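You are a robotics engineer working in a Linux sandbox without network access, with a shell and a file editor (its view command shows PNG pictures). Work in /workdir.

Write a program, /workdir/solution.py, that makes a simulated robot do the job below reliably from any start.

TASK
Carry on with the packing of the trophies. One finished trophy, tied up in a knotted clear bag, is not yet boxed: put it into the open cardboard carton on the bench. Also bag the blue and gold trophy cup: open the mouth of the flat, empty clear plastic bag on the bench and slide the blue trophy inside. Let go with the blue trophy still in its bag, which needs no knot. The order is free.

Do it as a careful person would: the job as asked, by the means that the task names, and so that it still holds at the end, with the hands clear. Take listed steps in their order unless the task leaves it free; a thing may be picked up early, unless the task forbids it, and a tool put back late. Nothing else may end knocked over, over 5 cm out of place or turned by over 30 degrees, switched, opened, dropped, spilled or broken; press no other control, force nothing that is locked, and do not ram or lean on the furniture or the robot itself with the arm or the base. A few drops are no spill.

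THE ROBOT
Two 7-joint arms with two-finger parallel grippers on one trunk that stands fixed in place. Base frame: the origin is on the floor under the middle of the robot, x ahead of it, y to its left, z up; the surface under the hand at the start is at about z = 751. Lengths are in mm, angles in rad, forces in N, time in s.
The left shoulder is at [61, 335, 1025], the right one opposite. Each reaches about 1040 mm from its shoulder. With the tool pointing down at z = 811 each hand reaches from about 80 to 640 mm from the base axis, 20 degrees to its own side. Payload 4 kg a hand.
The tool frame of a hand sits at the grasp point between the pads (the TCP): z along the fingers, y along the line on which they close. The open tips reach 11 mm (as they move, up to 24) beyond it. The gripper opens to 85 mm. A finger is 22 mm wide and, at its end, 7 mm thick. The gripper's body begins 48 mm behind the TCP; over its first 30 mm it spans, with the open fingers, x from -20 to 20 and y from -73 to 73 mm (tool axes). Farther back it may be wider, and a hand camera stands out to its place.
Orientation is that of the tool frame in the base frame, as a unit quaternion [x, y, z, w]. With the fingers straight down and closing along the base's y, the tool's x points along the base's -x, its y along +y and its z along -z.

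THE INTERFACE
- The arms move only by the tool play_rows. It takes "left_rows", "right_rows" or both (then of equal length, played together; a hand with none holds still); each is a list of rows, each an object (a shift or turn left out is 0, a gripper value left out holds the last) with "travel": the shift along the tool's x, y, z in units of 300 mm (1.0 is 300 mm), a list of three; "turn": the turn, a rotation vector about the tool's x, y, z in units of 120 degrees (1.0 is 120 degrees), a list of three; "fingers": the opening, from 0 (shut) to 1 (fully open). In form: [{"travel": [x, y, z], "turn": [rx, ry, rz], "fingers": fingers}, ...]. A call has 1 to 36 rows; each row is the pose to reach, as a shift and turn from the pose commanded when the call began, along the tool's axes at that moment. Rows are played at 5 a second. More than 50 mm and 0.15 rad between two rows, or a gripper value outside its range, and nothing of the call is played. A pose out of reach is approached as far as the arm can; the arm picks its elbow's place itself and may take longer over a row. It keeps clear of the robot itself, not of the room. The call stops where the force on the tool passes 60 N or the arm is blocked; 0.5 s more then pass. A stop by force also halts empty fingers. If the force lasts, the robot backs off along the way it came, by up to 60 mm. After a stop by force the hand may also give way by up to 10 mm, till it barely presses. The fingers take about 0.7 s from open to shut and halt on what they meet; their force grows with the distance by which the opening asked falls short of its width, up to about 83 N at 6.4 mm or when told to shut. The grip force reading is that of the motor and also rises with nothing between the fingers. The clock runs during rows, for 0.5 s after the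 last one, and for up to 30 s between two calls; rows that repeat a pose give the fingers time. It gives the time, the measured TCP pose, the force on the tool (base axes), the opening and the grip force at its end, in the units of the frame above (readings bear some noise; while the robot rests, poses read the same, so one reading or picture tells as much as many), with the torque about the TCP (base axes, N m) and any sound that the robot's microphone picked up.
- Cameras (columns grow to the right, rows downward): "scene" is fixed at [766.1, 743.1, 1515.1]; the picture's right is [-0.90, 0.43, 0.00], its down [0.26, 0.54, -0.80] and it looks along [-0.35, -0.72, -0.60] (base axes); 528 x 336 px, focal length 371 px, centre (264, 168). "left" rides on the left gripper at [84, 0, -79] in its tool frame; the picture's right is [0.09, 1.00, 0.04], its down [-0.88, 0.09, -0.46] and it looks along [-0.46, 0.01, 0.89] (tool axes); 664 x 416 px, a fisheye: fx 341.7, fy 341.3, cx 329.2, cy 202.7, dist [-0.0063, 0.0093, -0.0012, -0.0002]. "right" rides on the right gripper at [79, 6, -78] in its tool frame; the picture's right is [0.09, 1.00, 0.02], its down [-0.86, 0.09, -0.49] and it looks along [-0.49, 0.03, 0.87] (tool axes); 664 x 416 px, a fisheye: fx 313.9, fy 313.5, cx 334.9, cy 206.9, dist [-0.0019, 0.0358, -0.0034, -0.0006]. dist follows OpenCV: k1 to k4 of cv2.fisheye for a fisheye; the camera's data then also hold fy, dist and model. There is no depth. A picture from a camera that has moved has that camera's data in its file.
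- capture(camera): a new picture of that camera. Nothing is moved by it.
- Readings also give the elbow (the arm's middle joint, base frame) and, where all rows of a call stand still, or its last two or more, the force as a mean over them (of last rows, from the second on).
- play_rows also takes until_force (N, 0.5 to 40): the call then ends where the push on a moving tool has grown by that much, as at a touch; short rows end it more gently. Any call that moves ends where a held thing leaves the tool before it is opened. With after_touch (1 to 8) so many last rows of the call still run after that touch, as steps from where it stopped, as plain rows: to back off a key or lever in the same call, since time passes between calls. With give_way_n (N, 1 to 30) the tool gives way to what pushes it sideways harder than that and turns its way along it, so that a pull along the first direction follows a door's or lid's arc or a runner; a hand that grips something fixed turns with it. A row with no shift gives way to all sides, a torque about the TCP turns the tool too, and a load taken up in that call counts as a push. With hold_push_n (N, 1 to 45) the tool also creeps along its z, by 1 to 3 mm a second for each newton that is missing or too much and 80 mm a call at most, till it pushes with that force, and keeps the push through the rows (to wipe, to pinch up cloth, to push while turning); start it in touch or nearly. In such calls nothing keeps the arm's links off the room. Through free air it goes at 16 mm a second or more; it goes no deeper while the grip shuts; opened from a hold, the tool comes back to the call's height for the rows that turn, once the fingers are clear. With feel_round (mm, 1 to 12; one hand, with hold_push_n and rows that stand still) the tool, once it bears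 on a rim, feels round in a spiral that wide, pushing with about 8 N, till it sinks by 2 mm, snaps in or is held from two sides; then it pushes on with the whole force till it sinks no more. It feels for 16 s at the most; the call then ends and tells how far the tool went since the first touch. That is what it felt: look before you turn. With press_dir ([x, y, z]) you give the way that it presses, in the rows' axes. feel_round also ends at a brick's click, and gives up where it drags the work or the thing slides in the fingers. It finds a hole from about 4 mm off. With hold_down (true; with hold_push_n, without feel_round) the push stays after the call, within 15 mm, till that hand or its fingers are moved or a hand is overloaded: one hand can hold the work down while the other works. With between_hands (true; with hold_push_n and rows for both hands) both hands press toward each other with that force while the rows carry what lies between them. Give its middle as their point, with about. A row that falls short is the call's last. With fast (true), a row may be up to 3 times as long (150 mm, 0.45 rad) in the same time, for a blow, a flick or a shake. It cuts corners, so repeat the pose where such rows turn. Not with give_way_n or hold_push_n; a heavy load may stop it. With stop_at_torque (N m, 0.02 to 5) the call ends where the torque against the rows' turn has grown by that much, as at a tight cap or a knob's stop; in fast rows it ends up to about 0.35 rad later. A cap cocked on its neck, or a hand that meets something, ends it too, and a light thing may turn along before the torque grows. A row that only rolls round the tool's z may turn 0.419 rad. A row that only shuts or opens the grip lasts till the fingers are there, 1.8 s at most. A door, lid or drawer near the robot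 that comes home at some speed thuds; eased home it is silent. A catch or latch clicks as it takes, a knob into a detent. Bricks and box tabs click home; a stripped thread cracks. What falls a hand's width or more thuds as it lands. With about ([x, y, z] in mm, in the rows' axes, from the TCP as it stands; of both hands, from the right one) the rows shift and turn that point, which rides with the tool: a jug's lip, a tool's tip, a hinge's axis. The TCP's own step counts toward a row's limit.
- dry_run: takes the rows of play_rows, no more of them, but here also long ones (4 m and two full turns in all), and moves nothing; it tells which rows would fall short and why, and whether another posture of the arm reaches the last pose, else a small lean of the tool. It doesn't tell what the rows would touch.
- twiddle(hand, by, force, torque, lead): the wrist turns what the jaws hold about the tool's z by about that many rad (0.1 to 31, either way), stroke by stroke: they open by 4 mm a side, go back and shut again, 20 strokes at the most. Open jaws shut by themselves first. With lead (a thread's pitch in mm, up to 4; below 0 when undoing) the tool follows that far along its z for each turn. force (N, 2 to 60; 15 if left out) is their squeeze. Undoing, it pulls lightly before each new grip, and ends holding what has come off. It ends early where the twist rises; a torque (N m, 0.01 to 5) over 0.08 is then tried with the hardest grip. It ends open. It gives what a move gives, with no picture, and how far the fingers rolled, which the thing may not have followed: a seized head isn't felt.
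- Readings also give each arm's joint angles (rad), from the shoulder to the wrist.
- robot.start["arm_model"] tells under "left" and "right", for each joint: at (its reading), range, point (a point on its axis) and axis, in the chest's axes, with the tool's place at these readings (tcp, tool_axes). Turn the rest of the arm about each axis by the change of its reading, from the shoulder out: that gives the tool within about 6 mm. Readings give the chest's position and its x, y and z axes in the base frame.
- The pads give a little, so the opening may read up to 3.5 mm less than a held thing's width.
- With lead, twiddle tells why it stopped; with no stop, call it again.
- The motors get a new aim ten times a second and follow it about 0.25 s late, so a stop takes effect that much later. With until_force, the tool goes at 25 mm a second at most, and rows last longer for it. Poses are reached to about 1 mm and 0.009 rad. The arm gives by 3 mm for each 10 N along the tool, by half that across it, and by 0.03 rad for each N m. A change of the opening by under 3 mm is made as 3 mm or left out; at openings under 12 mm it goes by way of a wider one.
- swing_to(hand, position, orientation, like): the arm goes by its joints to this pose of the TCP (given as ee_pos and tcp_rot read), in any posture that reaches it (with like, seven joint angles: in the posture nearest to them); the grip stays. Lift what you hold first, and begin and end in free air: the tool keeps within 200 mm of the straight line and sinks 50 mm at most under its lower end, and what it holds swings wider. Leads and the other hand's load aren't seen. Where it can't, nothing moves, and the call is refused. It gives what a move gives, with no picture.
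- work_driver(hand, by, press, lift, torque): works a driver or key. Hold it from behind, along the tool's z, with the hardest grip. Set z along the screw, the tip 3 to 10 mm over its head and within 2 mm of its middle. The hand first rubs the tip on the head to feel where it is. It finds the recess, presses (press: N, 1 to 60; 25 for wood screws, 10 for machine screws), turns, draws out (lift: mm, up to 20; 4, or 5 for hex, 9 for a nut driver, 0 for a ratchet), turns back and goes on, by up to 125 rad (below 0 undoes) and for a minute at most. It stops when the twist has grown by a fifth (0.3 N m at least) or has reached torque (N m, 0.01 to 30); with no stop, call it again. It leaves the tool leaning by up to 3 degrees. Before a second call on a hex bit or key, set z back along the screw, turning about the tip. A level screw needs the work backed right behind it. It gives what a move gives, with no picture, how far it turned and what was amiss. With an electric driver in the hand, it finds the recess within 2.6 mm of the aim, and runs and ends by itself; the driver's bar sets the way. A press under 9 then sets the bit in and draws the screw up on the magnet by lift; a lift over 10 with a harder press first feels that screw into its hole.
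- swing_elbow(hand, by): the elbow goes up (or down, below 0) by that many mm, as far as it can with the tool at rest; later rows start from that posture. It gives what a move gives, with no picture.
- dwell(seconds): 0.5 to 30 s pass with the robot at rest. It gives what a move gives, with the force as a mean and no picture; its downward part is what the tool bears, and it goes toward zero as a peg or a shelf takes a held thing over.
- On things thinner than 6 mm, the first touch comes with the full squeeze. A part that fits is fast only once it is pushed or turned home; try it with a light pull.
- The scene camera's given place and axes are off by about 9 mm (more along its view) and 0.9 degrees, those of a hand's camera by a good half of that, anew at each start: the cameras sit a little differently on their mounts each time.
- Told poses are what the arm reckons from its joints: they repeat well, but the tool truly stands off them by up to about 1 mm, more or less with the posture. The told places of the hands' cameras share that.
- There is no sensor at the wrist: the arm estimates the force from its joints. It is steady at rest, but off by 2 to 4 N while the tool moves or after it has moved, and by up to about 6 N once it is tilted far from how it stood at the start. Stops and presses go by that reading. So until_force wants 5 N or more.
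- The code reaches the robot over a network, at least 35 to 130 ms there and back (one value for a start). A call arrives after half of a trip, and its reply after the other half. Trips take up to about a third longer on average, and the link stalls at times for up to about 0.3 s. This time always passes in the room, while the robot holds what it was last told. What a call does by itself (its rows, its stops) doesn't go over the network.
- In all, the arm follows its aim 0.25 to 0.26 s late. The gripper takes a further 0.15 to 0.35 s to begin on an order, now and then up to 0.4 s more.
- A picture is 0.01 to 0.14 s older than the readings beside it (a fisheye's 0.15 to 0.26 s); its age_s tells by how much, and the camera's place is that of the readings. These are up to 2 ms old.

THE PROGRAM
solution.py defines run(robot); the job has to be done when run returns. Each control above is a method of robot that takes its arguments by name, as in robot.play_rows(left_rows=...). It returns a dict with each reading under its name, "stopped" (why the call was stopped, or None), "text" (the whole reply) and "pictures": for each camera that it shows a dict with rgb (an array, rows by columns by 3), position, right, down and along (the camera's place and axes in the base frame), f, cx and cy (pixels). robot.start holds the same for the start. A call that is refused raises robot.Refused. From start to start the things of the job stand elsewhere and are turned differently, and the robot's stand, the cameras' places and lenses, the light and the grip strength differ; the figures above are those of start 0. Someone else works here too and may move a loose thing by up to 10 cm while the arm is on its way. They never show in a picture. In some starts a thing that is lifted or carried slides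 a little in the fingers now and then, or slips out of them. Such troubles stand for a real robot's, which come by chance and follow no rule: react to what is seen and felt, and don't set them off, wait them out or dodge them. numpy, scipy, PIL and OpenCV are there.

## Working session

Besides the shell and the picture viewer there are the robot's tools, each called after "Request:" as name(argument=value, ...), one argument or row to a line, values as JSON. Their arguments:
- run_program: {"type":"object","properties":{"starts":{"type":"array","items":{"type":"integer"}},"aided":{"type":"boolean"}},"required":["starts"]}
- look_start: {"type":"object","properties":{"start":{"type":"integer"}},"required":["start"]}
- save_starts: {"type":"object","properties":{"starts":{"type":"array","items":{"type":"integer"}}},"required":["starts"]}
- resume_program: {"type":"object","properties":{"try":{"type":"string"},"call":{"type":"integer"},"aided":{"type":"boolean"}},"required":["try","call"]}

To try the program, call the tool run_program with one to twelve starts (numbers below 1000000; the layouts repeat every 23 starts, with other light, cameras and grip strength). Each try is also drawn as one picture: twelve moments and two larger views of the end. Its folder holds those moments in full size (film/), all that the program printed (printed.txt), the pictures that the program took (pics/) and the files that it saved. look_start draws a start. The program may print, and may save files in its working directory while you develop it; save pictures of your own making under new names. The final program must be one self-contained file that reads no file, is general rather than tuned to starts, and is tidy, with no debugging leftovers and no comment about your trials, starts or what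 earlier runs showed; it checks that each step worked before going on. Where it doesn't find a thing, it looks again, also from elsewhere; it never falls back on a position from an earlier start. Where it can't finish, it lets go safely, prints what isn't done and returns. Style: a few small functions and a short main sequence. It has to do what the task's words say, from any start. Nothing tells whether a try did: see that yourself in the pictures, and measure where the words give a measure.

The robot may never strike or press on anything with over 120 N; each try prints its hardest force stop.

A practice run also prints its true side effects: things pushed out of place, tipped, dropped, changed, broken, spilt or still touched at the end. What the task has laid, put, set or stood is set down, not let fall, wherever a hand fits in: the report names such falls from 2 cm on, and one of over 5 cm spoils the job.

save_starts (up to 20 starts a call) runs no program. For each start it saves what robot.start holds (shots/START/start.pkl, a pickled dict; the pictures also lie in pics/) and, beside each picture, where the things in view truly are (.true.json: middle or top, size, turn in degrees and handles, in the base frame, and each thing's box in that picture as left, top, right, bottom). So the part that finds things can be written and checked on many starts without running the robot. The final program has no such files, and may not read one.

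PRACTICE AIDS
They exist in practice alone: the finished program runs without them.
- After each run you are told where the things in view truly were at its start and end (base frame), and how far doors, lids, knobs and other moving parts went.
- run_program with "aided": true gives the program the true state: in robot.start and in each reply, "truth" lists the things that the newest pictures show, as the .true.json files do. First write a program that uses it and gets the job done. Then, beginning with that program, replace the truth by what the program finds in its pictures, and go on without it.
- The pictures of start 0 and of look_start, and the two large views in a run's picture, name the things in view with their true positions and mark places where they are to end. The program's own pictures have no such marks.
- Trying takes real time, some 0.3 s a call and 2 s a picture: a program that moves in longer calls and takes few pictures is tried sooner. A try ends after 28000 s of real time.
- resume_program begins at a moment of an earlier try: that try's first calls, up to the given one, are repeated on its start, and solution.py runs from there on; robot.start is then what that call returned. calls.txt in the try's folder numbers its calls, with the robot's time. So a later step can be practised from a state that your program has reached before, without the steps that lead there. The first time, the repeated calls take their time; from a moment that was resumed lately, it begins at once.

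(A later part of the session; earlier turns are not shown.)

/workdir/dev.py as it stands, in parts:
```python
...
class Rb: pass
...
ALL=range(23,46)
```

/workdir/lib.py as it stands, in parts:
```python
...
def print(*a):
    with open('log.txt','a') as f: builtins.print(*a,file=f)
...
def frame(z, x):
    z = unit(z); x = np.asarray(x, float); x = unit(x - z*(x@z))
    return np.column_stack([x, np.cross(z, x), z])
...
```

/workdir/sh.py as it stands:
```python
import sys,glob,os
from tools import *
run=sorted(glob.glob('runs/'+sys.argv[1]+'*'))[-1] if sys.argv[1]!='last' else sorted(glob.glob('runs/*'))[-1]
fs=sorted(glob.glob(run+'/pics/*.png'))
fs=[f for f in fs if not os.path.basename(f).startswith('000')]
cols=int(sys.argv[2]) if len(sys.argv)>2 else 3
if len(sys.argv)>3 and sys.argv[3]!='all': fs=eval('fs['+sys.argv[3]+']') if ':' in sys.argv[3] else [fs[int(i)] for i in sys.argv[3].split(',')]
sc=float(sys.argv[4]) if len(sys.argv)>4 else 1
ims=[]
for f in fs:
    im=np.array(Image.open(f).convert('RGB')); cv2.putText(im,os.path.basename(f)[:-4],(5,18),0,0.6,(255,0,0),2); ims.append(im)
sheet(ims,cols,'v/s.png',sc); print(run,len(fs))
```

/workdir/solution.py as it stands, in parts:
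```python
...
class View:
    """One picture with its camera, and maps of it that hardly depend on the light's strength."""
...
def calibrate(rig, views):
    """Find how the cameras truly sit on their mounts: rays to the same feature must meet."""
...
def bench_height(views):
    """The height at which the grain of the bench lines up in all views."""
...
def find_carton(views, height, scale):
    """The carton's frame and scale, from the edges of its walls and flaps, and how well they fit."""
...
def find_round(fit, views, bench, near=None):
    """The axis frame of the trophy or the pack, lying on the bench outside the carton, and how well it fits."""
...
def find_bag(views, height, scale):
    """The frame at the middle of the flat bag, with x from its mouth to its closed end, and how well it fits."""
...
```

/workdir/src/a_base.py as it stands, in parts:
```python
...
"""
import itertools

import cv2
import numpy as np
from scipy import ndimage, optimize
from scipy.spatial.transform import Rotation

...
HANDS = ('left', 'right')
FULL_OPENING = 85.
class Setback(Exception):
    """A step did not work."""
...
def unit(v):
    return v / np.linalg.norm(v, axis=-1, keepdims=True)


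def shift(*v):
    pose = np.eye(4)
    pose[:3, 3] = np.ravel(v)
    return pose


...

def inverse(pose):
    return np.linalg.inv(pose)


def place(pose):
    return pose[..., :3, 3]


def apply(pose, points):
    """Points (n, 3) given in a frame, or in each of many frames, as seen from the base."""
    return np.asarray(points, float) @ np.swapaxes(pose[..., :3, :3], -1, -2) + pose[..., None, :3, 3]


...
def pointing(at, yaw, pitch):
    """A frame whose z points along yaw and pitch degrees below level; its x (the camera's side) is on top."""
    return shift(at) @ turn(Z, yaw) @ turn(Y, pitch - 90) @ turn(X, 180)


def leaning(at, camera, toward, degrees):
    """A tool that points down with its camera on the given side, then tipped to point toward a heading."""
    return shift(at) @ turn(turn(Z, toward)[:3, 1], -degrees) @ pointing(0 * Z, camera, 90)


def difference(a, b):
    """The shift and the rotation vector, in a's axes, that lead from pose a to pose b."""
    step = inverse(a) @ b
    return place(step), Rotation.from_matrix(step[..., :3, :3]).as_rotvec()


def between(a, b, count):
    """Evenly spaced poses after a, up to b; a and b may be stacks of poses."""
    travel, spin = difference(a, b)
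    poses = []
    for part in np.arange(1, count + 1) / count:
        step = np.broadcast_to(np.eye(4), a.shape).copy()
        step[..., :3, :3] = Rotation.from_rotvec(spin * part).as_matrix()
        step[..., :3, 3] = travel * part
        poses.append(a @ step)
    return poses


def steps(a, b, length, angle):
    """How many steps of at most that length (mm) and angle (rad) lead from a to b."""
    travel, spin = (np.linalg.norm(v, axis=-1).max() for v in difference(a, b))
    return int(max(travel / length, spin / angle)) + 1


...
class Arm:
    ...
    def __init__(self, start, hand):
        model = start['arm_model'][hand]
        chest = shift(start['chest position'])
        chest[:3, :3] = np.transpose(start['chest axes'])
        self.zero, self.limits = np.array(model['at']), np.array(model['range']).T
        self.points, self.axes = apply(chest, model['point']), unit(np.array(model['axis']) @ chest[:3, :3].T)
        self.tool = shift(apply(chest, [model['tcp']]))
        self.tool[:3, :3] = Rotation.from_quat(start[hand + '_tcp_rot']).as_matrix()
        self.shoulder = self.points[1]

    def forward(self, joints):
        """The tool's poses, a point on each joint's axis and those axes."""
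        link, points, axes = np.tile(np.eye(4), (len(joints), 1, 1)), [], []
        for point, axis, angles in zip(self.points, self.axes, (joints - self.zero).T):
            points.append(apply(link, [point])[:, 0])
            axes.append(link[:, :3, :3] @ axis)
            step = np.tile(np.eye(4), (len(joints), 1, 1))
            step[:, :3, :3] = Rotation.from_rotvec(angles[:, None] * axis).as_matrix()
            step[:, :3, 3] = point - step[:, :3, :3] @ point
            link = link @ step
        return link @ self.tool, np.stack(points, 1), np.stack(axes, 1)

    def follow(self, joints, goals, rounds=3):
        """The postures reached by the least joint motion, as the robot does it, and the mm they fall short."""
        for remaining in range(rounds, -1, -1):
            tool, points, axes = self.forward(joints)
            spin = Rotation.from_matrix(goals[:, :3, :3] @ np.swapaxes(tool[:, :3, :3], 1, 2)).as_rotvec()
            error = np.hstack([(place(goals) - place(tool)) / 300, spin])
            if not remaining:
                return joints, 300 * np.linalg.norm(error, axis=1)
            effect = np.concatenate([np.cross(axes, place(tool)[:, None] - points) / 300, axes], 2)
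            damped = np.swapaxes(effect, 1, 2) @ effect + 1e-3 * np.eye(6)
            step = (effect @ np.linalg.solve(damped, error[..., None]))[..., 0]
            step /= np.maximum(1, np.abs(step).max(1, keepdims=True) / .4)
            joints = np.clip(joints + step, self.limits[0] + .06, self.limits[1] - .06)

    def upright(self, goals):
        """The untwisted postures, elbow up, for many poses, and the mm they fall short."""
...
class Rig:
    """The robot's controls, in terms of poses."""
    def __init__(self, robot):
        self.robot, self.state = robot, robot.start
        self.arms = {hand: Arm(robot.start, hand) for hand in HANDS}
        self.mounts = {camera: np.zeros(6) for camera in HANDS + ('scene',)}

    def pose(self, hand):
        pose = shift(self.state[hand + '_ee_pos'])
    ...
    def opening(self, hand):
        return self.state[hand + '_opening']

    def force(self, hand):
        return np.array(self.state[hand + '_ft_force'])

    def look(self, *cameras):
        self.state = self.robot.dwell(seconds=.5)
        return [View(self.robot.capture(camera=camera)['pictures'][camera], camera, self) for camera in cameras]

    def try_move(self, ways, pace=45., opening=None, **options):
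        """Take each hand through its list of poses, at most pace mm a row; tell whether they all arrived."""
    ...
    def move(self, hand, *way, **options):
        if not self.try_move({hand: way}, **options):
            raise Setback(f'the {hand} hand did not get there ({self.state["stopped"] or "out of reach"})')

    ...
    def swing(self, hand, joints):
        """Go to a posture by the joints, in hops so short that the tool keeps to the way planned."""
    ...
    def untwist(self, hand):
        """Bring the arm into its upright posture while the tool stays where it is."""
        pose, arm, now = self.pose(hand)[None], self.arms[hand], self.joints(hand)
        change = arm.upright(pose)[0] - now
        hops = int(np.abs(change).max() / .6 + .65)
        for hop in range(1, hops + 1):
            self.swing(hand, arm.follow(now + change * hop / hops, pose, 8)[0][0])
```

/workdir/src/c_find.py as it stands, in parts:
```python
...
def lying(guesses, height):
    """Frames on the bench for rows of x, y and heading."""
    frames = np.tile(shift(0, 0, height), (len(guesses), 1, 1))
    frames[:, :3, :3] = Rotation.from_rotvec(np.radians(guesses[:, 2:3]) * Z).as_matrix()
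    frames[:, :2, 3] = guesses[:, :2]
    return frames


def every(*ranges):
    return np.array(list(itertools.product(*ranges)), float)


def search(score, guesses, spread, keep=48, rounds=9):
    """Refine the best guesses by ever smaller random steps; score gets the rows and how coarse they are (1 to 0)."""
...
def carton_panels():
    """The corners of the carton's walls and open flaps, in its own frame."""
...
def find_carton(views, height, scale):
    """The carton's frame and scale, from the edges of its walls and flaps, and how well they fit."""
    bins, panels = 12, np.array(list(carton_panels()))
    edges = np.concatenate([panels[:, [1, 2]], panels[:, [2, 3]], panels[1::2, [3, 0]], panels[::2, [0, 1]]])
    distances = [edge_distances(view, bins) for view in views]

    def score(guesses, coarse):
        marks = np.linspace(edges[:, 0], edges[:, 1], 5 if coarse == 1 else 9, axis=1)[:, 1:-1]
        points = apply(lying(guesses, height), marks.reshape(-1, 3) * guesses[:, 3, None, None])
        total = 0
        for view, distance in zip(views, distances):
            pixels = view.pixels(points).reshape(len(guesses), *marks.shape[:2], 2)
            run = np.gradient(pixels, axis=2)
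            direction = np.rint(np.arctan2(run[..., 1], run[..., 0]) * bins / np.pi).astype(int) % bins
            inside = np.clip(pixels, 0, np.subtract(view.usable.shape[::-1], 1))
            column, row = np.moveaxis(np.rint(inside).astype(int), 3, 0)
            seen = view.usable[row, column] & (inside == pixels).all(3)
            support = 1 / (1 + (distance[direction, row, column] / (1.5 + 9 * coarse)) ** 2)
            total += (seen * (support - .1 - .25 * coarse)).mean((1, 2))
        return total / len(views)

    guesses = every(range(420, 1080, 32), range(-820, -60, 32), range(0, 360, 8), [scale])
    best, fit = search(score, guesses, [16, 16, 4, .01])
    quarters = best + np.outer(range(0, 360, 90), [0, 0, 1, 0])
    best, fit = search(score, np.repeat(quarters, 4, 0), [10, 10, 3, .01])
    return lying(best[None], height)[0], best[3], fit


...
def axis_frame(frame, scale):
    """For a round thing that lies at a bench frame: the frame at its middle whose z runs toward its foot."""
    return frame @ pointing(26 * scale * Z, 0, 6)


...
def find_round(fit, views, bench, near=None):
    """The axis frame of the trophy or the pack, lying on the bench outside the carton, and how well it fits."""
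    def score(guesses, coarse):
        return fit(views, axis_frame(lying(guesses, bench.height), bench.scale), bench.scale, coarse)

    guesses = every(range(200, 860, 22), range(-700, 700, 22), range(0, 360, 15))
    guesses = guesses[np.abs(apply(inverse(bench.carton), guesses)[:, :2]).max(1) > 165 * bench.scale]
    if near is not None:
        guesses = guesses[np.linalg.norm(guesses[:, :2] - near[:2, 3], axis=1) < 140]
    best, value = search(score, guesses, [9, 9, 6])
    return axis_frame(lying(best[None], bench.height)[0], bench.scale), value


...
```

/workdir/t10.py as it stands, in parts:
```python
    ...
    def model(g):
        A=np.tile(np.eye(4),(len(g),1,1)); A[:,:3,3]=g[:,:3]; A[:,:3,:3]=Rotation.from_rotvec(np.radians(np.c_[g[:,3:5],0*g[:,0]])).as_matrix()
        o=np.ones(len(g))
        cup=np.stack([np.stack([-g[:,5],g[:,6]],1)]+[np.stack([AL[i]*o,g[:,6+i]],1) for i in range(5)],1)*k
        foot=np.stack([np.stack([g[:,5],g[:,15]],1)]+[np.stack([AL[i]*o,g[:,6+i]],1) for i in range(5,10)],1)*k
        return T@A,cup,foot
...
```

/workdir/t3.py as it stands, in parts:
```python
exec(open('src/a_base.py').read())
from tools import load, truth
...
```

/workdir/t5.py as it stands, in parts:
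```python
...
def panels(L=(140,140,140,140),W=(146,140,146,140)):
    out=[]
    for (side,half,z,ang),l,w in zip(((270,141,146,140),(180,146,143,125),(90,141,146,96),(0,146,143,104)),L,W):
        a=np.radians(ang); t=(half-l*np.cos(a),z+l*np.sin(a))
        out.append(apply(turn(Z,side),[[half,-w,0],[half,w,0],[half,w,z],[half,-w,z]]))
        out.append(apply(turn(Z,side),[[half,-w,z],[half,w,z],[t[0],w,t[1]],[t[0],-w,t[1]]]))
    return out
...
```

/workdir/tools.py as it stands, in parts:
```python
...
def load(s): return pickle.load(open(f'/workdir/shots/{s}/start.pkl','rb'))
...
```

View /workdir/v/s.png

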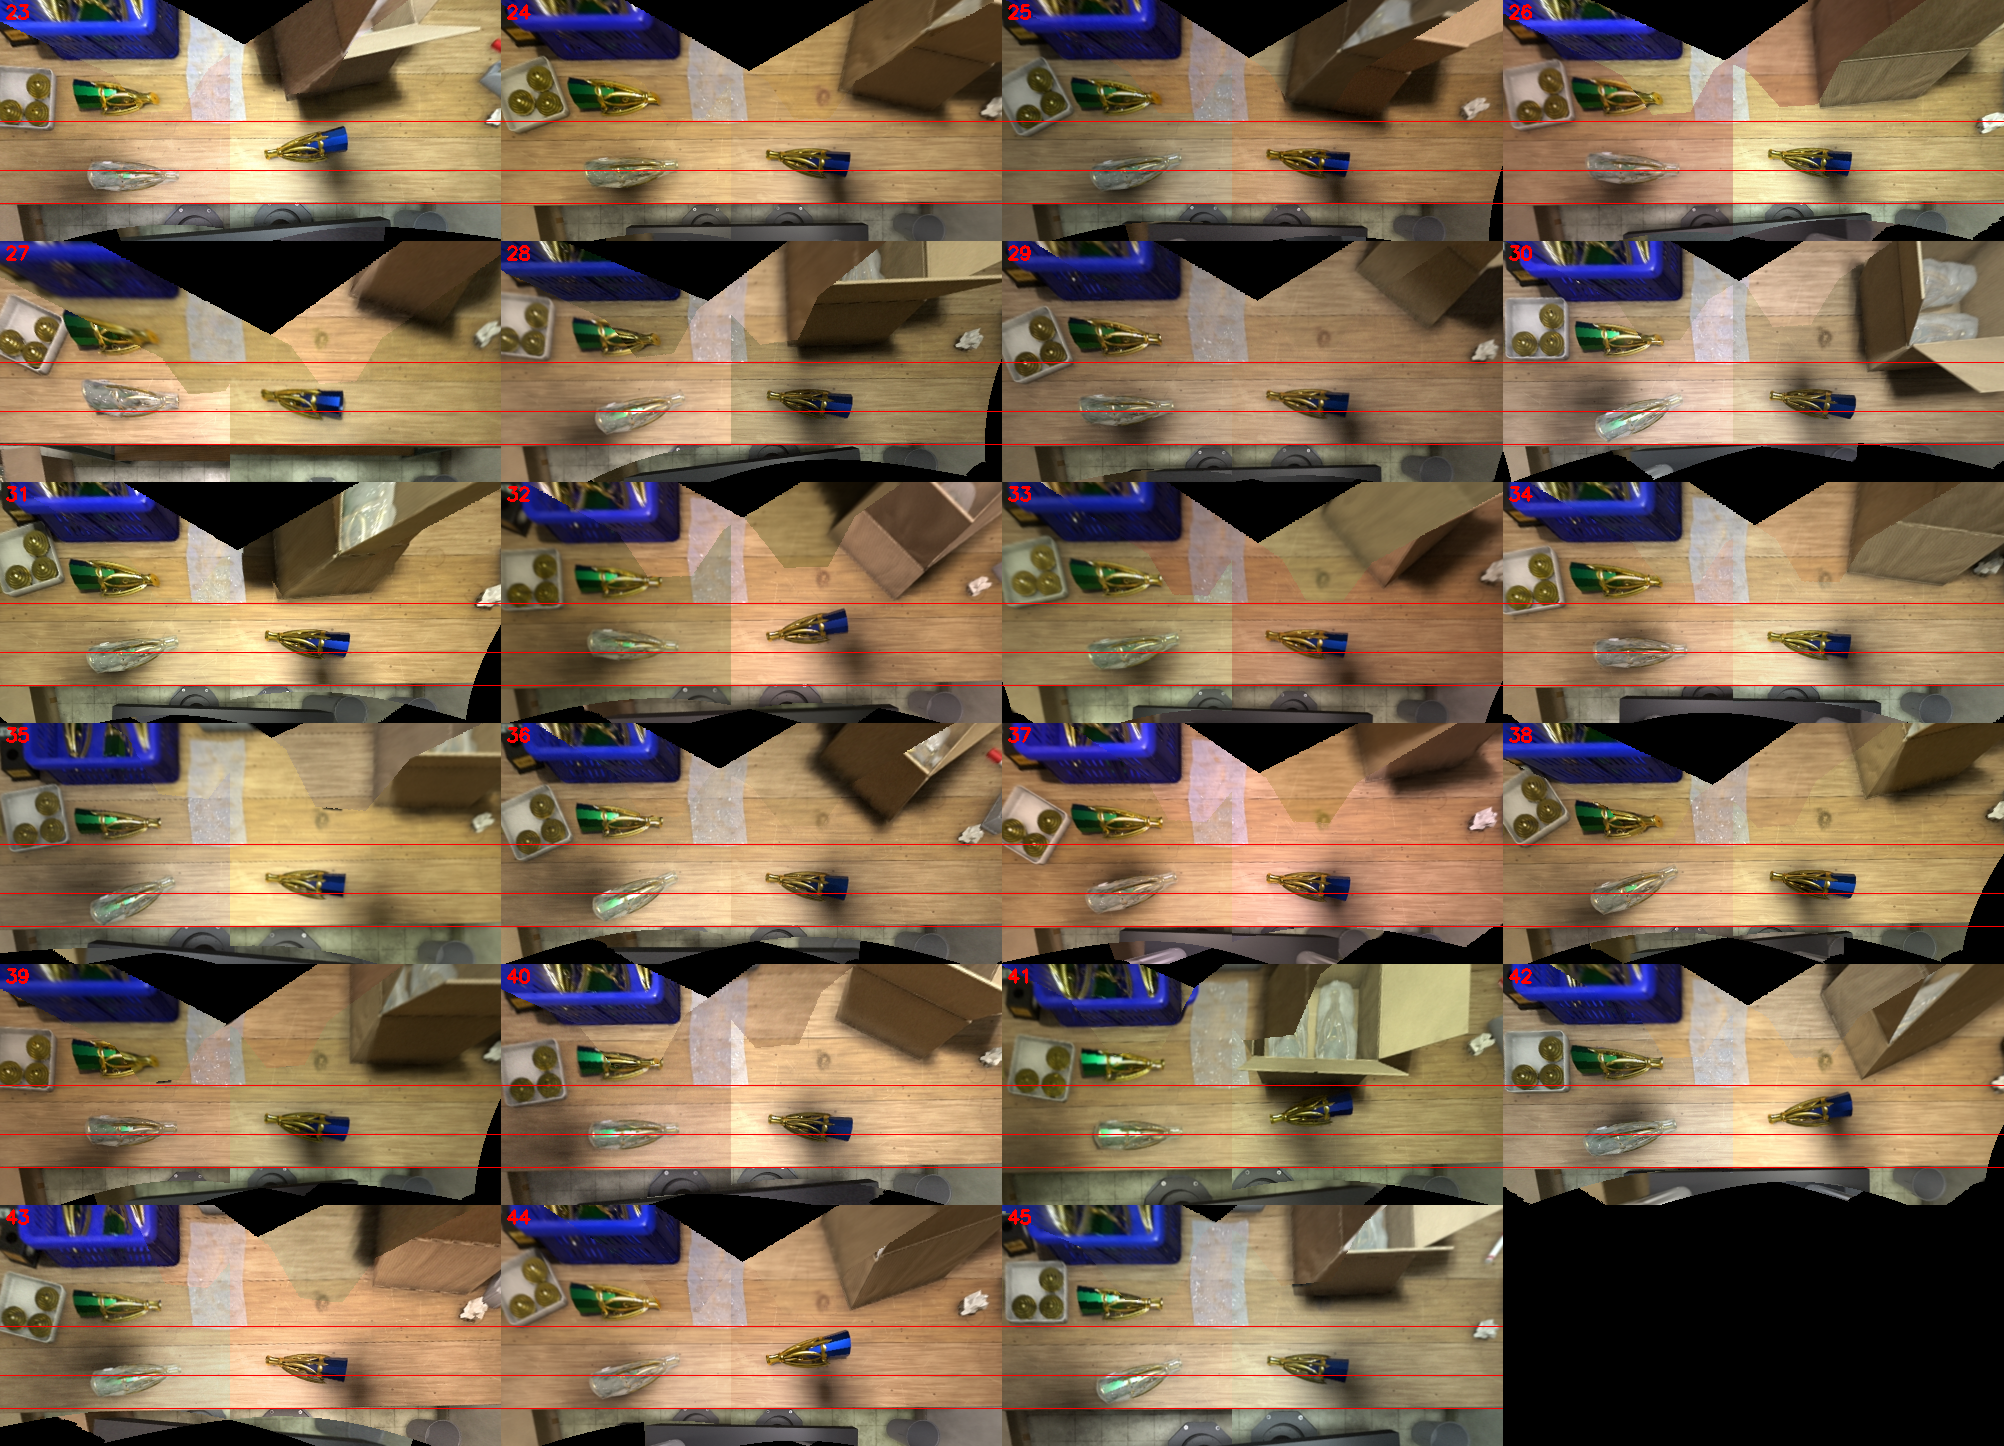

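```bash
cd /workdir && python - <<'EOF'
s=open('src/a_base.py').read()
a=s.index('def shift'); b=s.index('def inverse')
s=s[:a]+'''def shift(*parts):
    """The pose, or stack of poses, for a shift given as a vector or as x, y and z."""
    vector = np.stack(np.broadcast_arrays(*parts), -1) if len(parts) > 1 else np.asarray(parts[0])
    pose = np.tile(np.eye(4), vector.shape[:-1] + (1, 1))
    pose[..., :3, 3] = vector
    return pose


def turn(axis, degrees, about=0 * Z):
    spin = np.radians(degrees)[..., None] * axis
    pose = shift(0 * spin)
    pose[..., :3, :3] = Rotation.from_rotvec(spin).as_matrix()
    return shift(about) @ pose @ shift(-about)


'''+s[b:]
a=s.index('    poses = []\n    for part in np.arange(1, count'); b=s.index('def steps')
s=s[:a]+'''    return [a @ shift(travel * part) @ turn(spin, np.degrees(part)) for part in np.arange(1, count + 1) / count]


'''+s[b:]
a=s.index('        link, points, axes = np.tile'); b=s.index('        return link @ self.tool')
s=s[:a]+'''        link, points, axes = shift(0 * joints[:, :3]), [], []
        for point, axis, angles in zip(self.points, self.axes, np.degrees(joints - self.zero).T):
            points.append(apply(link, [point])[:, 0])
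            axes.append(link[:, :3, :3] @ axis)
            link = link @ turn(axis, angles, point)
'''+s[b:]
s=s.replace("""np.array(model['at']), np.array(model['range']).T
""","""np.array(model['at']), (np.array(model['range']) + [.08, -.08]).T
        self.limits[0, 3] = .3
""").replace("np.clip(joints + step, self.limits[0] + .06, self.limits[1] - .06)","np.clip(joints + step, *self.limits)")
s=s.replace("from scipy.spatial.transform","from scipy.spatial.distance import cdist\nfrom scipy.spatial.transform").replace("import itertools\n","import itertools\nfrom types import SimpleNamespace\n")
open('src/a_base.py','w').write(s)
s=open('src/c_find.py').read()
a=s.index('    frames = np.tile(shift'); b=s.index('def every')
s=s[:a]+'''    return shift(guesses[..., 0], guesses[..., 1], height) @ turn(Z, guesses[..., 2])


'''+s[b:]
s=s.replace("lying(best[None], height)[0]","lying(best, height)").replace("lying(best[None], bench.height)[0]","lying(best, bench.height)")
open('src/c_find.py','w').write(s)
EOF
cat > src/d_plan.py <<'EOF'


# ---------------------------------------------------------------- keeping clear

LEAST_ROOM, AMPLE_ROOM = 8., 30.


def hand_balls(opening):
    """Balls (x, y, z, radius) in the tool frame that cover the gripper, its cameras and the wrist."""
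    gap = opening / 2
    finger = (gap + 3, 14 - .15 * opening, 11), (gap + 7, -12, 14), (.7 * gap + 17, -38, 18), (.3 * gap + 42, -65, 21)
    return np.array([(0, side * y, z, radius) for side in (-1, 1) for y, z, radius in finger] +
                    [(0, 0, -90, 38), (0, 0, -135, 44), (0, 0, -185, 46), (0, 0, -245, 52), (0, 0, -310, 58),
                     (78, 0, -92, 27), (58, -24, -165, 30), (58, 24, -165, 30)])


def posed(pose, balls):
    centres = apply(pose, balls[:, :3])
    return np.concatenate([centres, balls[:, 3:] + 0 * centres[..., :1]], -1)


def round_balls(axis, scale):
    """Balls that cover the trophy or the pack at an axis frame."""
    profile = (-88, 38), (-50, 47), (-10, 45), (30, 37), (70, 26), (104, 20)
    return posed(axis, scale * np.array([(4, 0, along, radius) for along, radius in profile]))


def arm_balls(arm, joints, opening):
    tool, points, _ = arm.forward(joints)
    links = np.concatenate([np.linspace(points[:, i], points[:, i + 2], 5, axis=1)[:, 1:] for i in (1, 3)], 1)
    return tool, np.concatenate([np.insert(links, 3, 60, axis=2), posed(tool, hand_balls(opening))], 1)


def obstacles(bench):
    """Boxes, as pose and half size: the robot's mast and columns, the shelf's zone and the carton's panels."""
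    yield shift(-30, 0, 1000), (30, 30, 900)
    for side in (-1, 1):
        yield shift(60, 330 * side, 800), (48, 48, 160)
    yield bench.work @ shift(bench.scale * np.array([415, 0, 700])), bench.scale * np.array([300, 900, 190])
    for corners in carton_panels():
        first, second, _, last = apply(bench.carton, corners * bench.scale)
        pose, sides = shift((second + last) / 2), np.array([second - first, last - first])
        pose[:3, :3] = unit(np.vstack([sides, np.cross(*sides)])).T
        yield pose, (*np.linalg.norm(sides, axis=1) / 2, 2)


class Space:
    """The room that one arm has, with the thing that it holds, among the other things."""

    def __init__(self, rig, bench, hand, opening, avoid=()):
        self.rig, self.bench, self.hand, self.arm, self.opening = rig, bench, hand, rig.arms[hand], opening
        self.boxes = [(inverse(pose), half) for pose, half in obstacles(bench)]
        other, = set(HANDS) - {hand}
        self.balls = np.vstack([arm_balls(rig.arms[other], rig.joints(other)[None], rig.opening(other))[1][0]] +
                               [round_balls(axis, bench.scale) for axis in avoid])

    def room(self, joints, held=None):
        """For many postures: the least gap to anything, and the height of the lowest part over the bench."""
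        tool, balls = arm_balls(self.arm, joints, self.opening)
        gaps = [6 * ((balls[..., 2] - balls[..., 3]).min(1) - self.bench.height)]
        if held is not None:
            balls = np.concatenate([balls, round_balls(tool @ held, self.bench.scale)], 1)
        centres, radii = balls[..., :3].reshape(-1, 3), balls[..., 3]
        nearest = (cdist(centres, self.balls[:, :3]) - self.balls[:, 3]).min(1)
        for into_box, half in self.boxes:
            outside = np.maximum(np.abs(apply(into_box, centres)) - half, 0)
            nearest = np.minimum(nearest, np.sqrt(np.einsum('ij,ij->i', outside, outside)))
        gaps.append((nearest.reshape(radii.shape) - radii).min(1))
        return np.minimum(*gaps), (balls[..., 2] - radii).min(1) - self.bench.height

    def trace(self, way, held=None):
        """The gaps along many ways (a list of stacks of poses), begun upright; below zero where out of reach."""
        joints, _ = self.arm.upright(way[0])
        gaps = []
        for pose in [way[0]] + [pose for a, b in zip(way, way[1:]) for pose in between(a, b, steps(a, b, 40, .2))]:
            joints, short = self.arm.follow(joints, pose, 2)
            gaps.append(np.minimum(self.room(joints, held)[0], AMPLE_ROOM) - 5 * np.maximum(short - .5, 0))
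        return np.array(gaps)

    def route(self, goal, held=None):
        """Postures that lead clear of everything from where the arm is to the upright posture for a pose."""
        now, ((end,), (short,)) = self.rig.joints(self.hand), self.arm.upright(goal[None])
        end_gaps, end_heights = self.room(np.array([now, end]), held)
        floor = min(*end_heights, 140 * self.bench.scale) - 2 * AMPLE_ROOM

        def postures(detours):
            return np.linspace(now, end, 4) + np.pad(detours.reshape(-1, 2, 7), ((0, 0), (1, 1), (0, 0)))

        def gaps(detours):
            stops = postures(detours)
            joints = np.linspace(stops[:, :-1], stops[:, 1:], 12, endpoint=False, axis=2).reshape(-1, 7)
            gap, height = self.room(joints, held)
            beyond = np.abs(np.clip(stops, *self.arm.limits) - stops)[:, 1:-1].sum((1, 2))
            return np.minimum(gap, height - floor).reshape(len(detours), -1) - 1000 * beyond[:, None]

        def score(detours, _):
            lack = np.maximum(1.5 * AMPLE_ROOM - gaps(detours), 0)
            return -np.sqrt((lack ** 2).sum(1)) - 10 * np.linalg.norm(detours, axis=1)

        if short < 3 and gaps(np.zeros((1, 14))).min() >= min(1.5 * AMPLE_ROOM, end_gaps.min() - 1):
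            return [end]
        best, _ = search(score, np.random.default_rng(0).normal(0, .3, (400, 14)), [.15] * 14, keep=8, rounds=6)
        if short >= 3 or gaps(best[None]).min() < min(LEAST_ROOM, end_gaps[0] - 1):
            raise Setback(f'the {self.hand} arm has no clear way')
        return postures(best)[0, 1:]

    def travel(self, goal, held=None):
        for joints in self.route(goal, held):
            self.rig.swing(self.hand, joints)
EOF
cat > src/e_pack.py <<'EOF'


# ---------------------------------------------------------------- boxing the pack

def top_grip(scale, tilt, flip):
    """The tool's pose in a round thing's axis frame for a grip from above, leaning over the foot by tilt."""
    return shift(9 * scale, 0, 38 * scale) @ turn(Y, -84 - tilt) @ turn(Z, flip)


def descent(grip):
    """The poses on the way down to a grip from above."""
    return [shift(up * Z) @ grip @ shift(-back * Z) for up, back in ((60, 70), (25, 45), (0, 0))]


def boxing_way(rig, bench, choice):
    """For rows of choices: the grip on the pack, and the way from above the carton to the gap along its middle."""
    tilt, flip, yaw, roll, pitch, along, up, back, aside, lean = choice.T
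    grip = top_grip(bench.scale, tilt, flip)
    laid = bench.carton @ shift(along, 0, 40 * bench.scale) @ pointing(0 * Z, yaw, pitch + 3) @ turn(Z, roll) @ grip
    out = unit((place(bench.carton) - rig.arms['right'].shoulder) * [1, 1, 0])
    offset = np.stack([up, back, aside], -1) @ [Z, -out, np.cross(out, Z)]
    return grip, [shift(offset) @ turn(np.cross(out, Z), lean, place(laid)) @ laid, shift(70 * Z) @ laid, laid]


def plan_boxing(rig, bench):
    """The best choice for boxing_way and its least gap."""
    picking, laying = (Space(rig, bench, 'right', opening) for opening in (FULL_OPENING, 70))

    def gaps(choices):
        grip, way = boxing_way(rig, bench, choices)
        return np.vstack([picking.trace(descent(bench.pack @ grip)), laying.trace(way, inverse(grip))])

    def score(choices, _):
        tilt, _, yaw, roll, pitch, along, up, back, aside, lean = choices.T
        awkward = np.column_stack([tilt / 25, np.maximum(np.abs(tilt - 17) - 21, 0), (yaw - 180 * np.round(yaw / 180)) / 8,
                                   roll / 20, pitch / 6, (up - 330 * bench.scale) / 25, back / 100, aside / 60, lean / 25])
        gap = gaps(choices)
        return gap.min(0) + gap.mean(0) - (awkward ** 2).sum(1)

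    choices = every([0, 12, 24, 36], [0, 180], [0, 180], range(-45, 46, 15), [0], [0], [330 * bench.scale],
                    [0, 60, 120], [0], [0, 15, 30])
    best, _ = search(score, choices, [5, 0, 3, 7, 3, 5, 15, 20, 20, 6], keep=20, rounds=8)
    return best, gaps(best[None]).min()
EOF
cat > t15.py <<'EOF'
from dev import *
Bs=pickle.load(open('v/bench.pkl','rb'))
def setq(rig,h,q,o=0):
    T=rig.arms[h].forward(q[None])[0][0]; rig.state=dict(rig.state); rig.state.update({h+'_joint angles':q,h+'_ee_pos':place(T),h+'_tcp_rot':Rotation.from_matrix(T[:3,:3]).as_quat(),h+'_opening':o})
def setup(s):
    start,raw,state=pickle.load(open(sorted(glob.glob(f'/workdir/runs/02[12]_start{s}/data.pkl'))[-1],'rb'))
    r=Rb(); r.start=start; rig=Rig(r); B=Bs[s]; B.work=B.bag
    setq(rig,'left',rig.arms['left'].upright(leaning([330,600,B.height+330],220,0,0)[None])[0][0])
    setq(rig,'right',rig.arms['right'].upright(leaning([360,-220,B.height+360],180,0,0)[None])[0][0])
    return rig,B
if __name__=='__main__':
  for s in ALL:
    rig,B=setup(s); t0=time.time()
    for rel in (0,1):
        if rel: B.pack=axis_frame(B.bag@shift(-285*B.scale,20,0)@turn(Z,-90),B.scale)
        c,g=plan_boxing(rig,B); grip,way=boxing_way(rig,B,c[None]); 
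        print(s,rel,c.round(),round(g,1),Space(rig,B,'right',70).trace(way,inverse(grip))[:,0].round(),round(time.time()-t0,1),flush=True)
        if g>10: break
EOF
python t15.py
```

```text
Traceback (most recent call last):
  File "/workdir/t15.py", line 13, in <module>
    rig,B=setup(s); t0=time.time()
          ~~~~~^^^
  File "/workdir/t15.py", line 7, in setup
    r=Rb(); r.start=start; rig=Rig(r); B=Bs[s]; B.work=B.bag
                               ~~~^^^
  File "/workdir/src/a_base.py", line 148, in __init__
    self.arms = {hand: Arm(robot.start, hand) for hand in HANDS}
                       ~~~^^^^^^^^^^^^^^^^^^^
  File "/workdir/src/a_base.py", line 103, in __init__
    self.tool[:3, :3] = Rotation.from_quat(start[hand + '_tcp_rot']).as_matrix()
    ~~~~~~~~~^^^^^^^^
ValueError: could not broadcast input array from shape (3,3) into shape (1,3,4)
```

```bash
cd /workdir && sed -i "s/shift(apply(chest, \[model\['tcp'\]\]))/shift(*apply(chest, [model['tcp']]))/" src/a_base.py && python t15.py
```

```text
23 0 [  3. 180.  12.  14.   7.   0. 330.  24. -15.   5.] 21.3 [30. 30. 30. 30. 30. 30. 23. 21. 21. 21.] 2.1
24 0 [ 15. 180. 186.  -1.   7.  -1. 364.  -2.   3.  16.] 22.6 [30. 30. 30. 30. 30. 30. 25. 24. 23. 23. 23.] 2.3
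25 0 [ 12. 180. 185.   3.   7.  -0. 365.  -2.  19.  12.] 22.7 [30. 30. 30. 30. 30. 30. 26. 24. 23. 23. 23.] 2.3
26 0 [  9. 180.  -1.  -6.   3.   1. 365.  38.   8.  16.] 20.8 [30. 30. 30. 30. 30. 30. 25. 21. 21. 21. 21.] 2.3
27 0 [ 35. 180.  -7.  34. -16.  -1. 342. 101.  -3.   7.] 9.7 [30. 30. 30. 30. 30. 30. 25. 22. 20. 20. 10.] 2.3
27 1 [ 16. 180.  -5.  32.  -3.   3. 374.  44. -22.  20.] 5.8 [30. 30. 30. 30. 30. 30. 29. 20. 18. 18.  6.] 4.6
28 0 [  1. 180. 176.  -3.   6.  -0. 362. -14. -11.  14.] 21.4 [30. 30. 30. 30. 30. 30. 28. 23. 21. 21. 21.] 2.2
29 0 [ 18. 180. 176. -17.  -0.  -1. 356.   4.   3.  26.] 20.4 [30. 30. 30. 30. 30. 30. 26. 21. 20. 20. 20.] 2.3
30 0 [ -2. 180. 183. -11.   6.  -1. 369.   6.  10.   9.] 22.2 [30. 30. 30. 30. 30. 30. 25. 23. 22. 22. 22.] 2.3
31 0 [  8. 180.  -8.  -6.   2.   1. 375.  -2.  -9.  20.] 21.9 [30. 30. 30. 30. 30. 30. 27. 23. 22. 22. 22.] 2.4
32 0 [ -1. 180.  -3.  -4.   7.   0. 328. -13.  13.  13.] 19.3 [29. 30. 30. 30. 30. 30. 22. 19. 19. 19.] 2.2
33 0 [ 26. 180. 177.   8.  -0.  -7. 369.  13. -16.  29.] 14.6 [30. 30. 30. 30. 30. 30. 22. 16. 15. 15. 15.] 2.4
34 0 [  6. 180.  10.  -2.   4.   1. 361. -13.   4.  25.] 22.2 [30. 30. 30. 30. 30. 30. 27. 23. 22. 22. 22.] 2.3
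35 0 [ 20. 180. 182.   6.   3.  -1. 320.   6.  -4.  21.] 18.0 [29. 30. 30. 30. 30. 28. 18. 18. 18. 18.] 2.2
36 0 [  5. 180.   6.   9.   6.   0. 323.  51. -47.   8.] 19.2 [30. 30. 30. 30. 30. 29. 21. 19. 19. 19.] 2.1
37 0 [ 25. 180. 182. -26.  -0.  -1. 372.  69.  31.  14.] 20.6 [30. 30. 30. 30. 30. 30. 28. 21. 21. 21. 21.] 2.4
38 0 [ 22. 180. 179.  10.  -0.  -1. 354.  12.  -0.  21.] 20.3 [29. 30. 30. 30. 30. 30. 24. 20. 20. 20. 20.] 2.4
39 0 [  8. 180. 180.   6.  10.  -0. 360. -23.  -4.  14.] 22.7 [30. 30. 30. 30. 30. 30. 30. 25. 23. 23. 23.] 2.3
40 0 [  8. 180. 166. -13.   6.  -1. 326.   7.  -4.  27.] 21.8 [30. 30. 30. 30. 30. 28. 22. 22. 22. 22.] 2.2
41 0 [  8. 180. 174.   2.   5.  -1. 329. -10.   5.   4.] 19.2 [30. 30. 30. 30. 30. 30. 21. 19. 19. 19.] 2.2
42 0 [  9. 180.  -3. -10.   6.   1. 371.  11.  15.  10.] 22.0 [30. 30. 30. 30. 30. 30. 26. 23. 22. 22. 22.] 2.4
43 0 [  9. 180.   1.  -4.   9.   0. 328.  -6.   6.  26.] 20.1 [29. 30. 30. 30. 30. 27. 22. 20. 20. 20.] 2.2
44 0 [ 25. 180.   1. -10.  -6.   1. 384.  32.   9.  32.] 5.5 [30. 30. 30. 30. 30. 30. 27. 20. 21. 21.  6.] 2.4
44 1 [ 21. 180.   7.  -7.  -1.   3. 379.  36.  31.  26.] 4.7 [30. 30. 30. 30. 30. 30. 28. 21. 20. 20.  5.] 4.9
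45 0 [ 16. 180. 173.  -3.   5.  -1. 323.  -5.  -9.  22.] 19.3 [30. 30. 30. 30. 30. 29. 21. 19. 19. 19.] 2.2
```

```bash
cd /workdir && python - <<'EOF'
s=open('src/a_base.py').read()
s=s.replace("""HANDS + ('scene',)}
""","""HANDS + ('scene',)}
        self.held = dict.fromkeys(HANDS)
""")
open('src/a_base.py','w').write(s)
s=open('src/d_plan.py').read()
s=s.replace("""    def __init__(self, rig, bench, hand, opening, avoid=()):
        self.rig, self.bench, self.hand, self.arm, self.opening = rig, bench, hand, rig.arms[hand], opening
        self.boxes = [(inverse(pose), half) for pose, half in obstacles(bench)]
        other, = set(HANDS) - {hand}
        self.balls = np.vstack([arm_balls(rig.arms[other], rig.joints(other)[None], rig.opening(other))[1][0]] +
                               [round_balls(axis, bench.scale) for axis in avoid])
""","""    def __init__(self, rig, bench, hand, opening=None, handling=None):
        self.rig, self.bench, self.hand, self.arm = rig, bench, hand, rig.arms[hand]
        self.opening = rig.opening(hand) if opening is None else opening
        self.boxes = [(inverse(pose), half) for pose, half in obstacles(bench)]
        other, = set(HANDS) - {hand}
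        things = [axis for name, axis in bench.lying.items() if name not in (handling, 'bag')]
        if rig.held[other] is not None:
            things.append(rig.pose(other) @ rig.held[other])
        _, (balls,) = arm_balls(rig.arms[other], rig.joints(other)[None], rig.opening(other))
        self.balls = np.vstack([balls] + [round_balls(axis, bench.scale) for axis in things])
""")
s=s.replace("""    def route(self, goal, held=None):""","""    def route(self, goal):""").replace("""        end_gaps, end_heights =""","""        held = self.rig.held[self.hand]
        end_gaps, end_heights =""")
a=s.index("\n    def travel")
s=s[:a]+'''

def travel(rig, bench, hand, goal):
    for joints in Space(rig, bench, hand).route(goal):
        rig.swing(hand, joints)


def park(rig, bench, hand):
    side = 1 if hand == 'left' else -1
    travel(rig, bench, hand, leaning([330, 520 * side, bench.height + 370], 180 + 20 * side, 0, 0))
'''
open('src/d_plan.py','w').write(s)
import os; os.rename('src/e_pack.py','src/f_pack.py')
s=open('src/f_pack.py').read()
s=s.replace("Space(rig, bench, 'right', opening)","Space(rig, bench, 'right', opening, 'pack')").replace("bench.pack @ grip","bench.lying['pack'] @ grip")
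s+='''

def box_pack(rig, bench):
    seek(rig, bench, 'pack')
    park(rig, bench, 'left')
    choice, gap = plan_boxing(rig, bench)
    (grip,), way = boxing_way(rig, bench, choice[None])
    above, low, laid = np.vstack(way)
    note('plan', choice.round(), gap)
    take(rig, bench, 'right', 'pack', lambda pack: descent(pack @ grip), FULL_OPENING, 40)
    rig.move('right', descent(rig.pose('right'))[0] @ shift(20 * Z), pace=25)
    rig.look('right')
    travel(rig, bench, 'right', above)
    rig.look('right', 'scene')
    rig.move('right', low, pace=25)
    rig.look('right')
    rig.try_move({'right': [laid]}, pace=10, until_force=5)
    note('laid', (place(rig.pose('right') @ rig.held['right'])[2] - bench.height) / bench.scale, rig.force('right'), rig.state['stopped'])
    rig.look('right', 'scene')
    rig.grip('right', rig.opening('right') + 16)
    rig.held['right'] = None
    rig.move('right', shift(20 * Z) @ low, pace=15)
    rig.look('right')
    rig.move('right', above, pace=30)
    rig.look('right', 'scene')
'''
open('src/f_pack.py','w').write(s)
EOF
cat > src/e_look.py <<'EOF'


# ---------------------------------------------------------------- looking and taking

def find(name, views, bench, near=None):
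    """Note where the pack, the trophy or the bag lies, or forget it if the views don't show it."""
    if name == 'bag':
        frame, fit = find_bag(views, bench.height, bench.scale)
    else:
        frame, fit = find_round(pack_fit if name == 'pack' else trophy_fit, views, bench, near)
    note('find', name, round(fit, 2), place(frame), None if near is None else difference(near, frame))
    bench.lying.pop(name, None)
    if fit > {'pack': .55, 'trophy': .38, 'bag': .3}[name]:
        bench.lying[name] = frame
    return bench.lying.get(name)


def tour(rig, height):
    """Pairs of views of the whole bench, by the left and the right hand from four stations."""
    views = []
    for station in ((360, 220, 180, 0, 0), (360, -220, 180, 0, 0)), ((430, 300, 270, 0, 15), (390, -250, 170, -10, 30)), \
                   ((480, 90, 310, 310, 65), (390, -420, 90, 0, 30)), ((480, 150, 0, 0, 28), (380, -540, 15, 15, 65)):
        rig.try_move({hand: [leaning([x, y, height], *angles)] for hand, (x, y, *angles) in zip(HANDS, station)}, opening=0.)
        if not views:
            for hand in HANDS:
                rig.untwist(hand)
        views.append(rig.look(*HANDS))
    return zip(*views)


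def survey(rig):
    first = [View(picture, camera, rig) for camera, picture in rig.state['pictures'].items()]
    left, right = tour(rig, min(rig.pose(hand)[2, 3] for hand in HANDS) + 30)
    scene = rig.look('scene')
    calibrate(rig, [*first, *left, *right, *scene])
    height = bench_height([view for view in first if view.camera in HANDS] + [*left, *right])
    carton, scale, fit = find_carton([left[2], *right[1:], *scene], height, height / 756)
    bench = SimpleNamespace(height=height, scale=scale, carton=carton, lying={})
    bench.work = find('bag', [left[0], left[3], right[1]], bench)
    find('pack', [left[0], left[1], left[3]], bench)
    find('trophy', [left[0], left[2], right[0]], bench)
    return bench


def seek(rig, bench, name):
    if name not in bench.lying:
        raise Setback(f'the {name} is not to be seen')


def take(rig, bench, hand, name, way_to, opening, least_width):
    """Go along the way to a thing, looking again at each stop, and grip it."""
    thing = bench.lying[name]
    rig.grip(hand, opening)
    travel(rig, bench, hand, way_to(thing)[0])
    for stop in (1, 2):
        before, thing = thing, find(name, rig.look(hand), bench, thing)
        if thing is None or steps(before, thing, 30, .25) > 1:
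            rig.move(hand, way_to(before)[0])
            raise Setback(f'the {name} has been moved')
        rig.move(hand, way_to(thing)[1], pace=25)
    arrived = rig.try_move({hand: way_to(thing)[2:]}, pace=10, until_force=8)
    note('take', arrived, rig.state['stopped'])
    if not arrived or rig.grip(hand, 0, 3) < least_width:
        rig.grip(hand, opening)
        rig.move(hand, *way_to(thing)[1::-1], pace=25)
        raise Setback(f'the grip on the {name} failed')
    note('held', rig.opening(hand), rig.state[hand + '_finger_force'])
    rig.held[hand] = inverse(rig.pose(hand)) @ bench.lying.pop(name)
EOF
cat > dbg.py <<'EOF'

import time, pickle
np.set_printoptions(precision=2, suppress=True, linewidth=200)
T0 = time.time()
def note(*a):
    with open('log.txt', 'a') as f: print(round(time.time() - T0), *a, file=f)
EOF
cat > e15.py <<'EOF'

def run(robot):
    rig=Rig(robot); bench=survey(rig); box_pack(rig,bench); park(rig,bench,'right')
EOF
cat >> dev.py <<'EOF'
def note(*a): pass
EOF
cat src/*.py dbg.py e15.py > solution.py; grep -n "bench_height" t*.py | head
```

```text
t4.py:5:    z=bench_height([v for v in views if v.camera in HANDS])
```

Request:
run_program(
  starts=[23,30],
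)

```text
start 23: the program crashed; ended at 72 s after 33 calls; force stops 0; side effects: stock cup lies mostly off the cloth; picture: runs/024_start23/film.png
truly, at the start (base frame, mm): knotted trophy pack middle [364.0, 293.0, 775.0], turned -1.0 degrees; packing carton middle [704.0, -302.0, 822.0], turned -83.0 degrees; trophy cup middle [398.0, -217.0, 783.0], turned 86.0 degrees; clear plastic bag middle [660.0, 24.0, 753.0]; packing carton near flap middle [512.0, -327.0, 944.0], turned to 140.3 degrees (shut 0.0, open 140.0); packing carton left flap middle [680.0, -119.0, 953.0], turned to 125.1 degrees (shut 0.0, open 125.0); trophy cup middle [585.0, 314.0, 783.0], turned -104.0 degrees; trophy lid middle [626.0, -193.0, 794.0], turned -68.0 degrees; bagged trophy middle [640.0, -308.0, 788.0]; trophy cup middle [641.0, -311.0, 790.0], turned -68.0 degrees; packing carton right flap middle [724.0, -462.0, 963.0], turned to 104.0 degrees (shut 0.0, open 110.0)
truly, at the end (base frame, mm): knotted trophy pack middle [364.0, 293.0, 775.0], turned -1.0 degrees; packing carton middle [704.0, -302.0, 822.0], turned -83.0 degrees; trophy cup middle [398.0, -217.0, 783.0], turned 86.0 degrees; clear plastic bag middle [660.0, 24.0, 753.0]; trophy cup middle [585.0, 314.0, 783.0], turned -104.0 degrees; trophy lid middle [563.0, 563.0, 767.0], turned -8.0 degrees; trophy lid middle [642.0, 552.0, 767.0], turned -8.0 degrees; trophy lid middle [575.0, 642.0, 767.0], turned -8.0 degrees
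truly, parts that move: packing carton near flap turns from 0 (shut) to 140 (open) degrees: 140.3 at the start, 140.3 to 140.3 on the way, 140.3 at the end; packing carton left flap turns from 0 (shut) to 125 (open) degrees: 125.1 at the start, 125.1 to 125.1 on the way, 125.1 at the end; packing carton right flap turns from 0 (shut) to 110 (open) degrees: 104 at the start, 104 to 104 on the way, 104 at the end; packing carton rear flap turns from 0 (shut) to 110 (open) degrees: 96 at the start, 96 to 96 on the way, 96 at the end
Traceback (most recent call last):
  File "solution.py", line 769, in run
    rig=Rig(robot); bench=survey(rig); box_pack(rig,bench); park(rig,bench,'right')
                                       ~~~~~~~~^^^^^^^^^^^
  File "solution.py", line 745, in box_pack
    take(rig, bench, 'right', 'pack', lambda pack: descent(pack @ grip), FULL_OPENING, 40)
    ~~~~^^^^^^^^^^^^^^^^^^^^^^^^^^^^^^^^^^^^^^^^^^^^^^^^^^^^^^^^^^^^^^^^^^^^^^^^^^^^^^^^^^
  File "solution.py", line 683, in take
    raise Setback(f'the {name} has been moved')
<run_path>.Setback: the pack has been moved

start 30: the program ran to its end; ended at 113 s after 64 calls; force stops 0; side effects: stock cup lies mostly off the cloth; picture: runs/024_start30/film.png
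truly, at the start (base frame, mm): knotted trophy pack middle [313.0, 289.0, 880.0], turned 22.0 degrees; packing carton middle [579.0, -646.0, 934.0], turned -88.0 degrees; trophy cup middle [321.0, -282.0, 890.0], turned 87.0 degrees; clear plastic bag middle [650.0, 2.0, 856.0]; packing carton left flap middle [572.0, -436.0, 1082.0], turned to 125.1 degrees (shut 0.0, open 125.0); packing carton near flap middle [359.0, -653.0, 1072.0], turned to 140.3 degrees (shut 0.0, open 140.0); trophy lid middle [502.0, -514.0, 902.0], turned -75.0 degrees
truly, at the end (base frame, mm): knotted trophy pack middle [572.0, -665.0, 887.0], turned -173.0 degrees; packing carton middle [579.0, -646.0, 934.0], turned -88.0 degrees; trophy cup middle [321.0, -282.0, 890.0], turned 88.0 degrees; clear plastic bag middle [650.0, 2.0, 856.0]; packing carton near flap middle [359.0, -653.0, 1072.0], turned to 140.4 degrees (shut 0.0, open 140.0); packing carton left flap middle [572.0, -436.0, 1082.0], turned to 125.2 degrees (shut 0.0, open 125.0); trophy lid middle [482.0, -512.0, 902.0], turned -105.0 degrees; bagged trophy middle [490.0, -646.0, 889.0]; trophy cup middle [486.0, -647.0, 897.0], turned -105.0 degrees; packing carton right flap middle [585.0, -829.0, 1094.0], turned to 104.1 degrees (shut 0.0, open 110.0); trophy lid middle [556.0, 568.0, 871.0], turned -2.0 degrees; trophy lid middle [560.0, 658.0, 871.0], turned -2.0 degrees
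truly, parts that move: packing carton left flap turns from 0 (shut) to 125 (open) degrees: 125.1 at the start, 125.1 to 125.2 on the way, 125.2 at the end; packing carton near flap turns from 0 (shut) to 140 (open) degrees: 140.3 at the start, 140.3 to 140.4 on the way, 140.4 at the end; packing carton rear flap turns from 0 (shut) to 110 (open) degrees: 96 at the start, 96 to 96 on the way, 96 at the end; packing carton right flap turns from 0 (shut) to 110 (open) degrees: 104 at the start, 104 to 104.1 on the way, 104.1 at the end
```

```bash
cd /workdir && cat runs/024_start23/log.txt runs/024_start30/log.txt; python sh.py 024_start30 3 9: 1; cp v/s.png v/s2.png; python sh.py 024_start23 3 9: 1
```

```text
54 find bag 0.72 [654.98  24.14 751.51] None
58 find pack 0.8 [358.25 291.64 777.56] None
60 find trophy 0.62 [ 396.75 -218.53  777.56] None
97 plan [ -3. 180.  12.  10.   4.   1. 336.  15. -12.   7.] 20.702100547136272
117 find pack 0.74 [358.16 403.66 777.56] (array([ -11.67,    9.3 , -111.03]), array([-3.05, -0.  ,  0.32]))
52 find bag 0.62 [643.5    2.5  854.74] None
56 find pack 0.72 [306.19 282.16 884.13] None
58 find trophy 0.63 [ 319.34 -282.5   884.13] None
91 plan [  3. 180. 176. -11.  10.  -0. 375. -22.   0.  10.] 23.59129531115066
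106 find pack 0.82 [312.15 270.86 884.13] (array([ 1.31, -2.26, 12.51]), array([ 0.02,  0.  , -0.  ]))
111 find pack 0.84 [311.93 271.88 884.13] (array([-0.11, -0.11, -1.03]), array([ 0., -0., -0.]))
116 take True None
119 held 58.9 18.9
210 laid 40.087455214593554 [4.6 3.7 3. ] None
runs/024_start30 11
runs/024_start23 1
```

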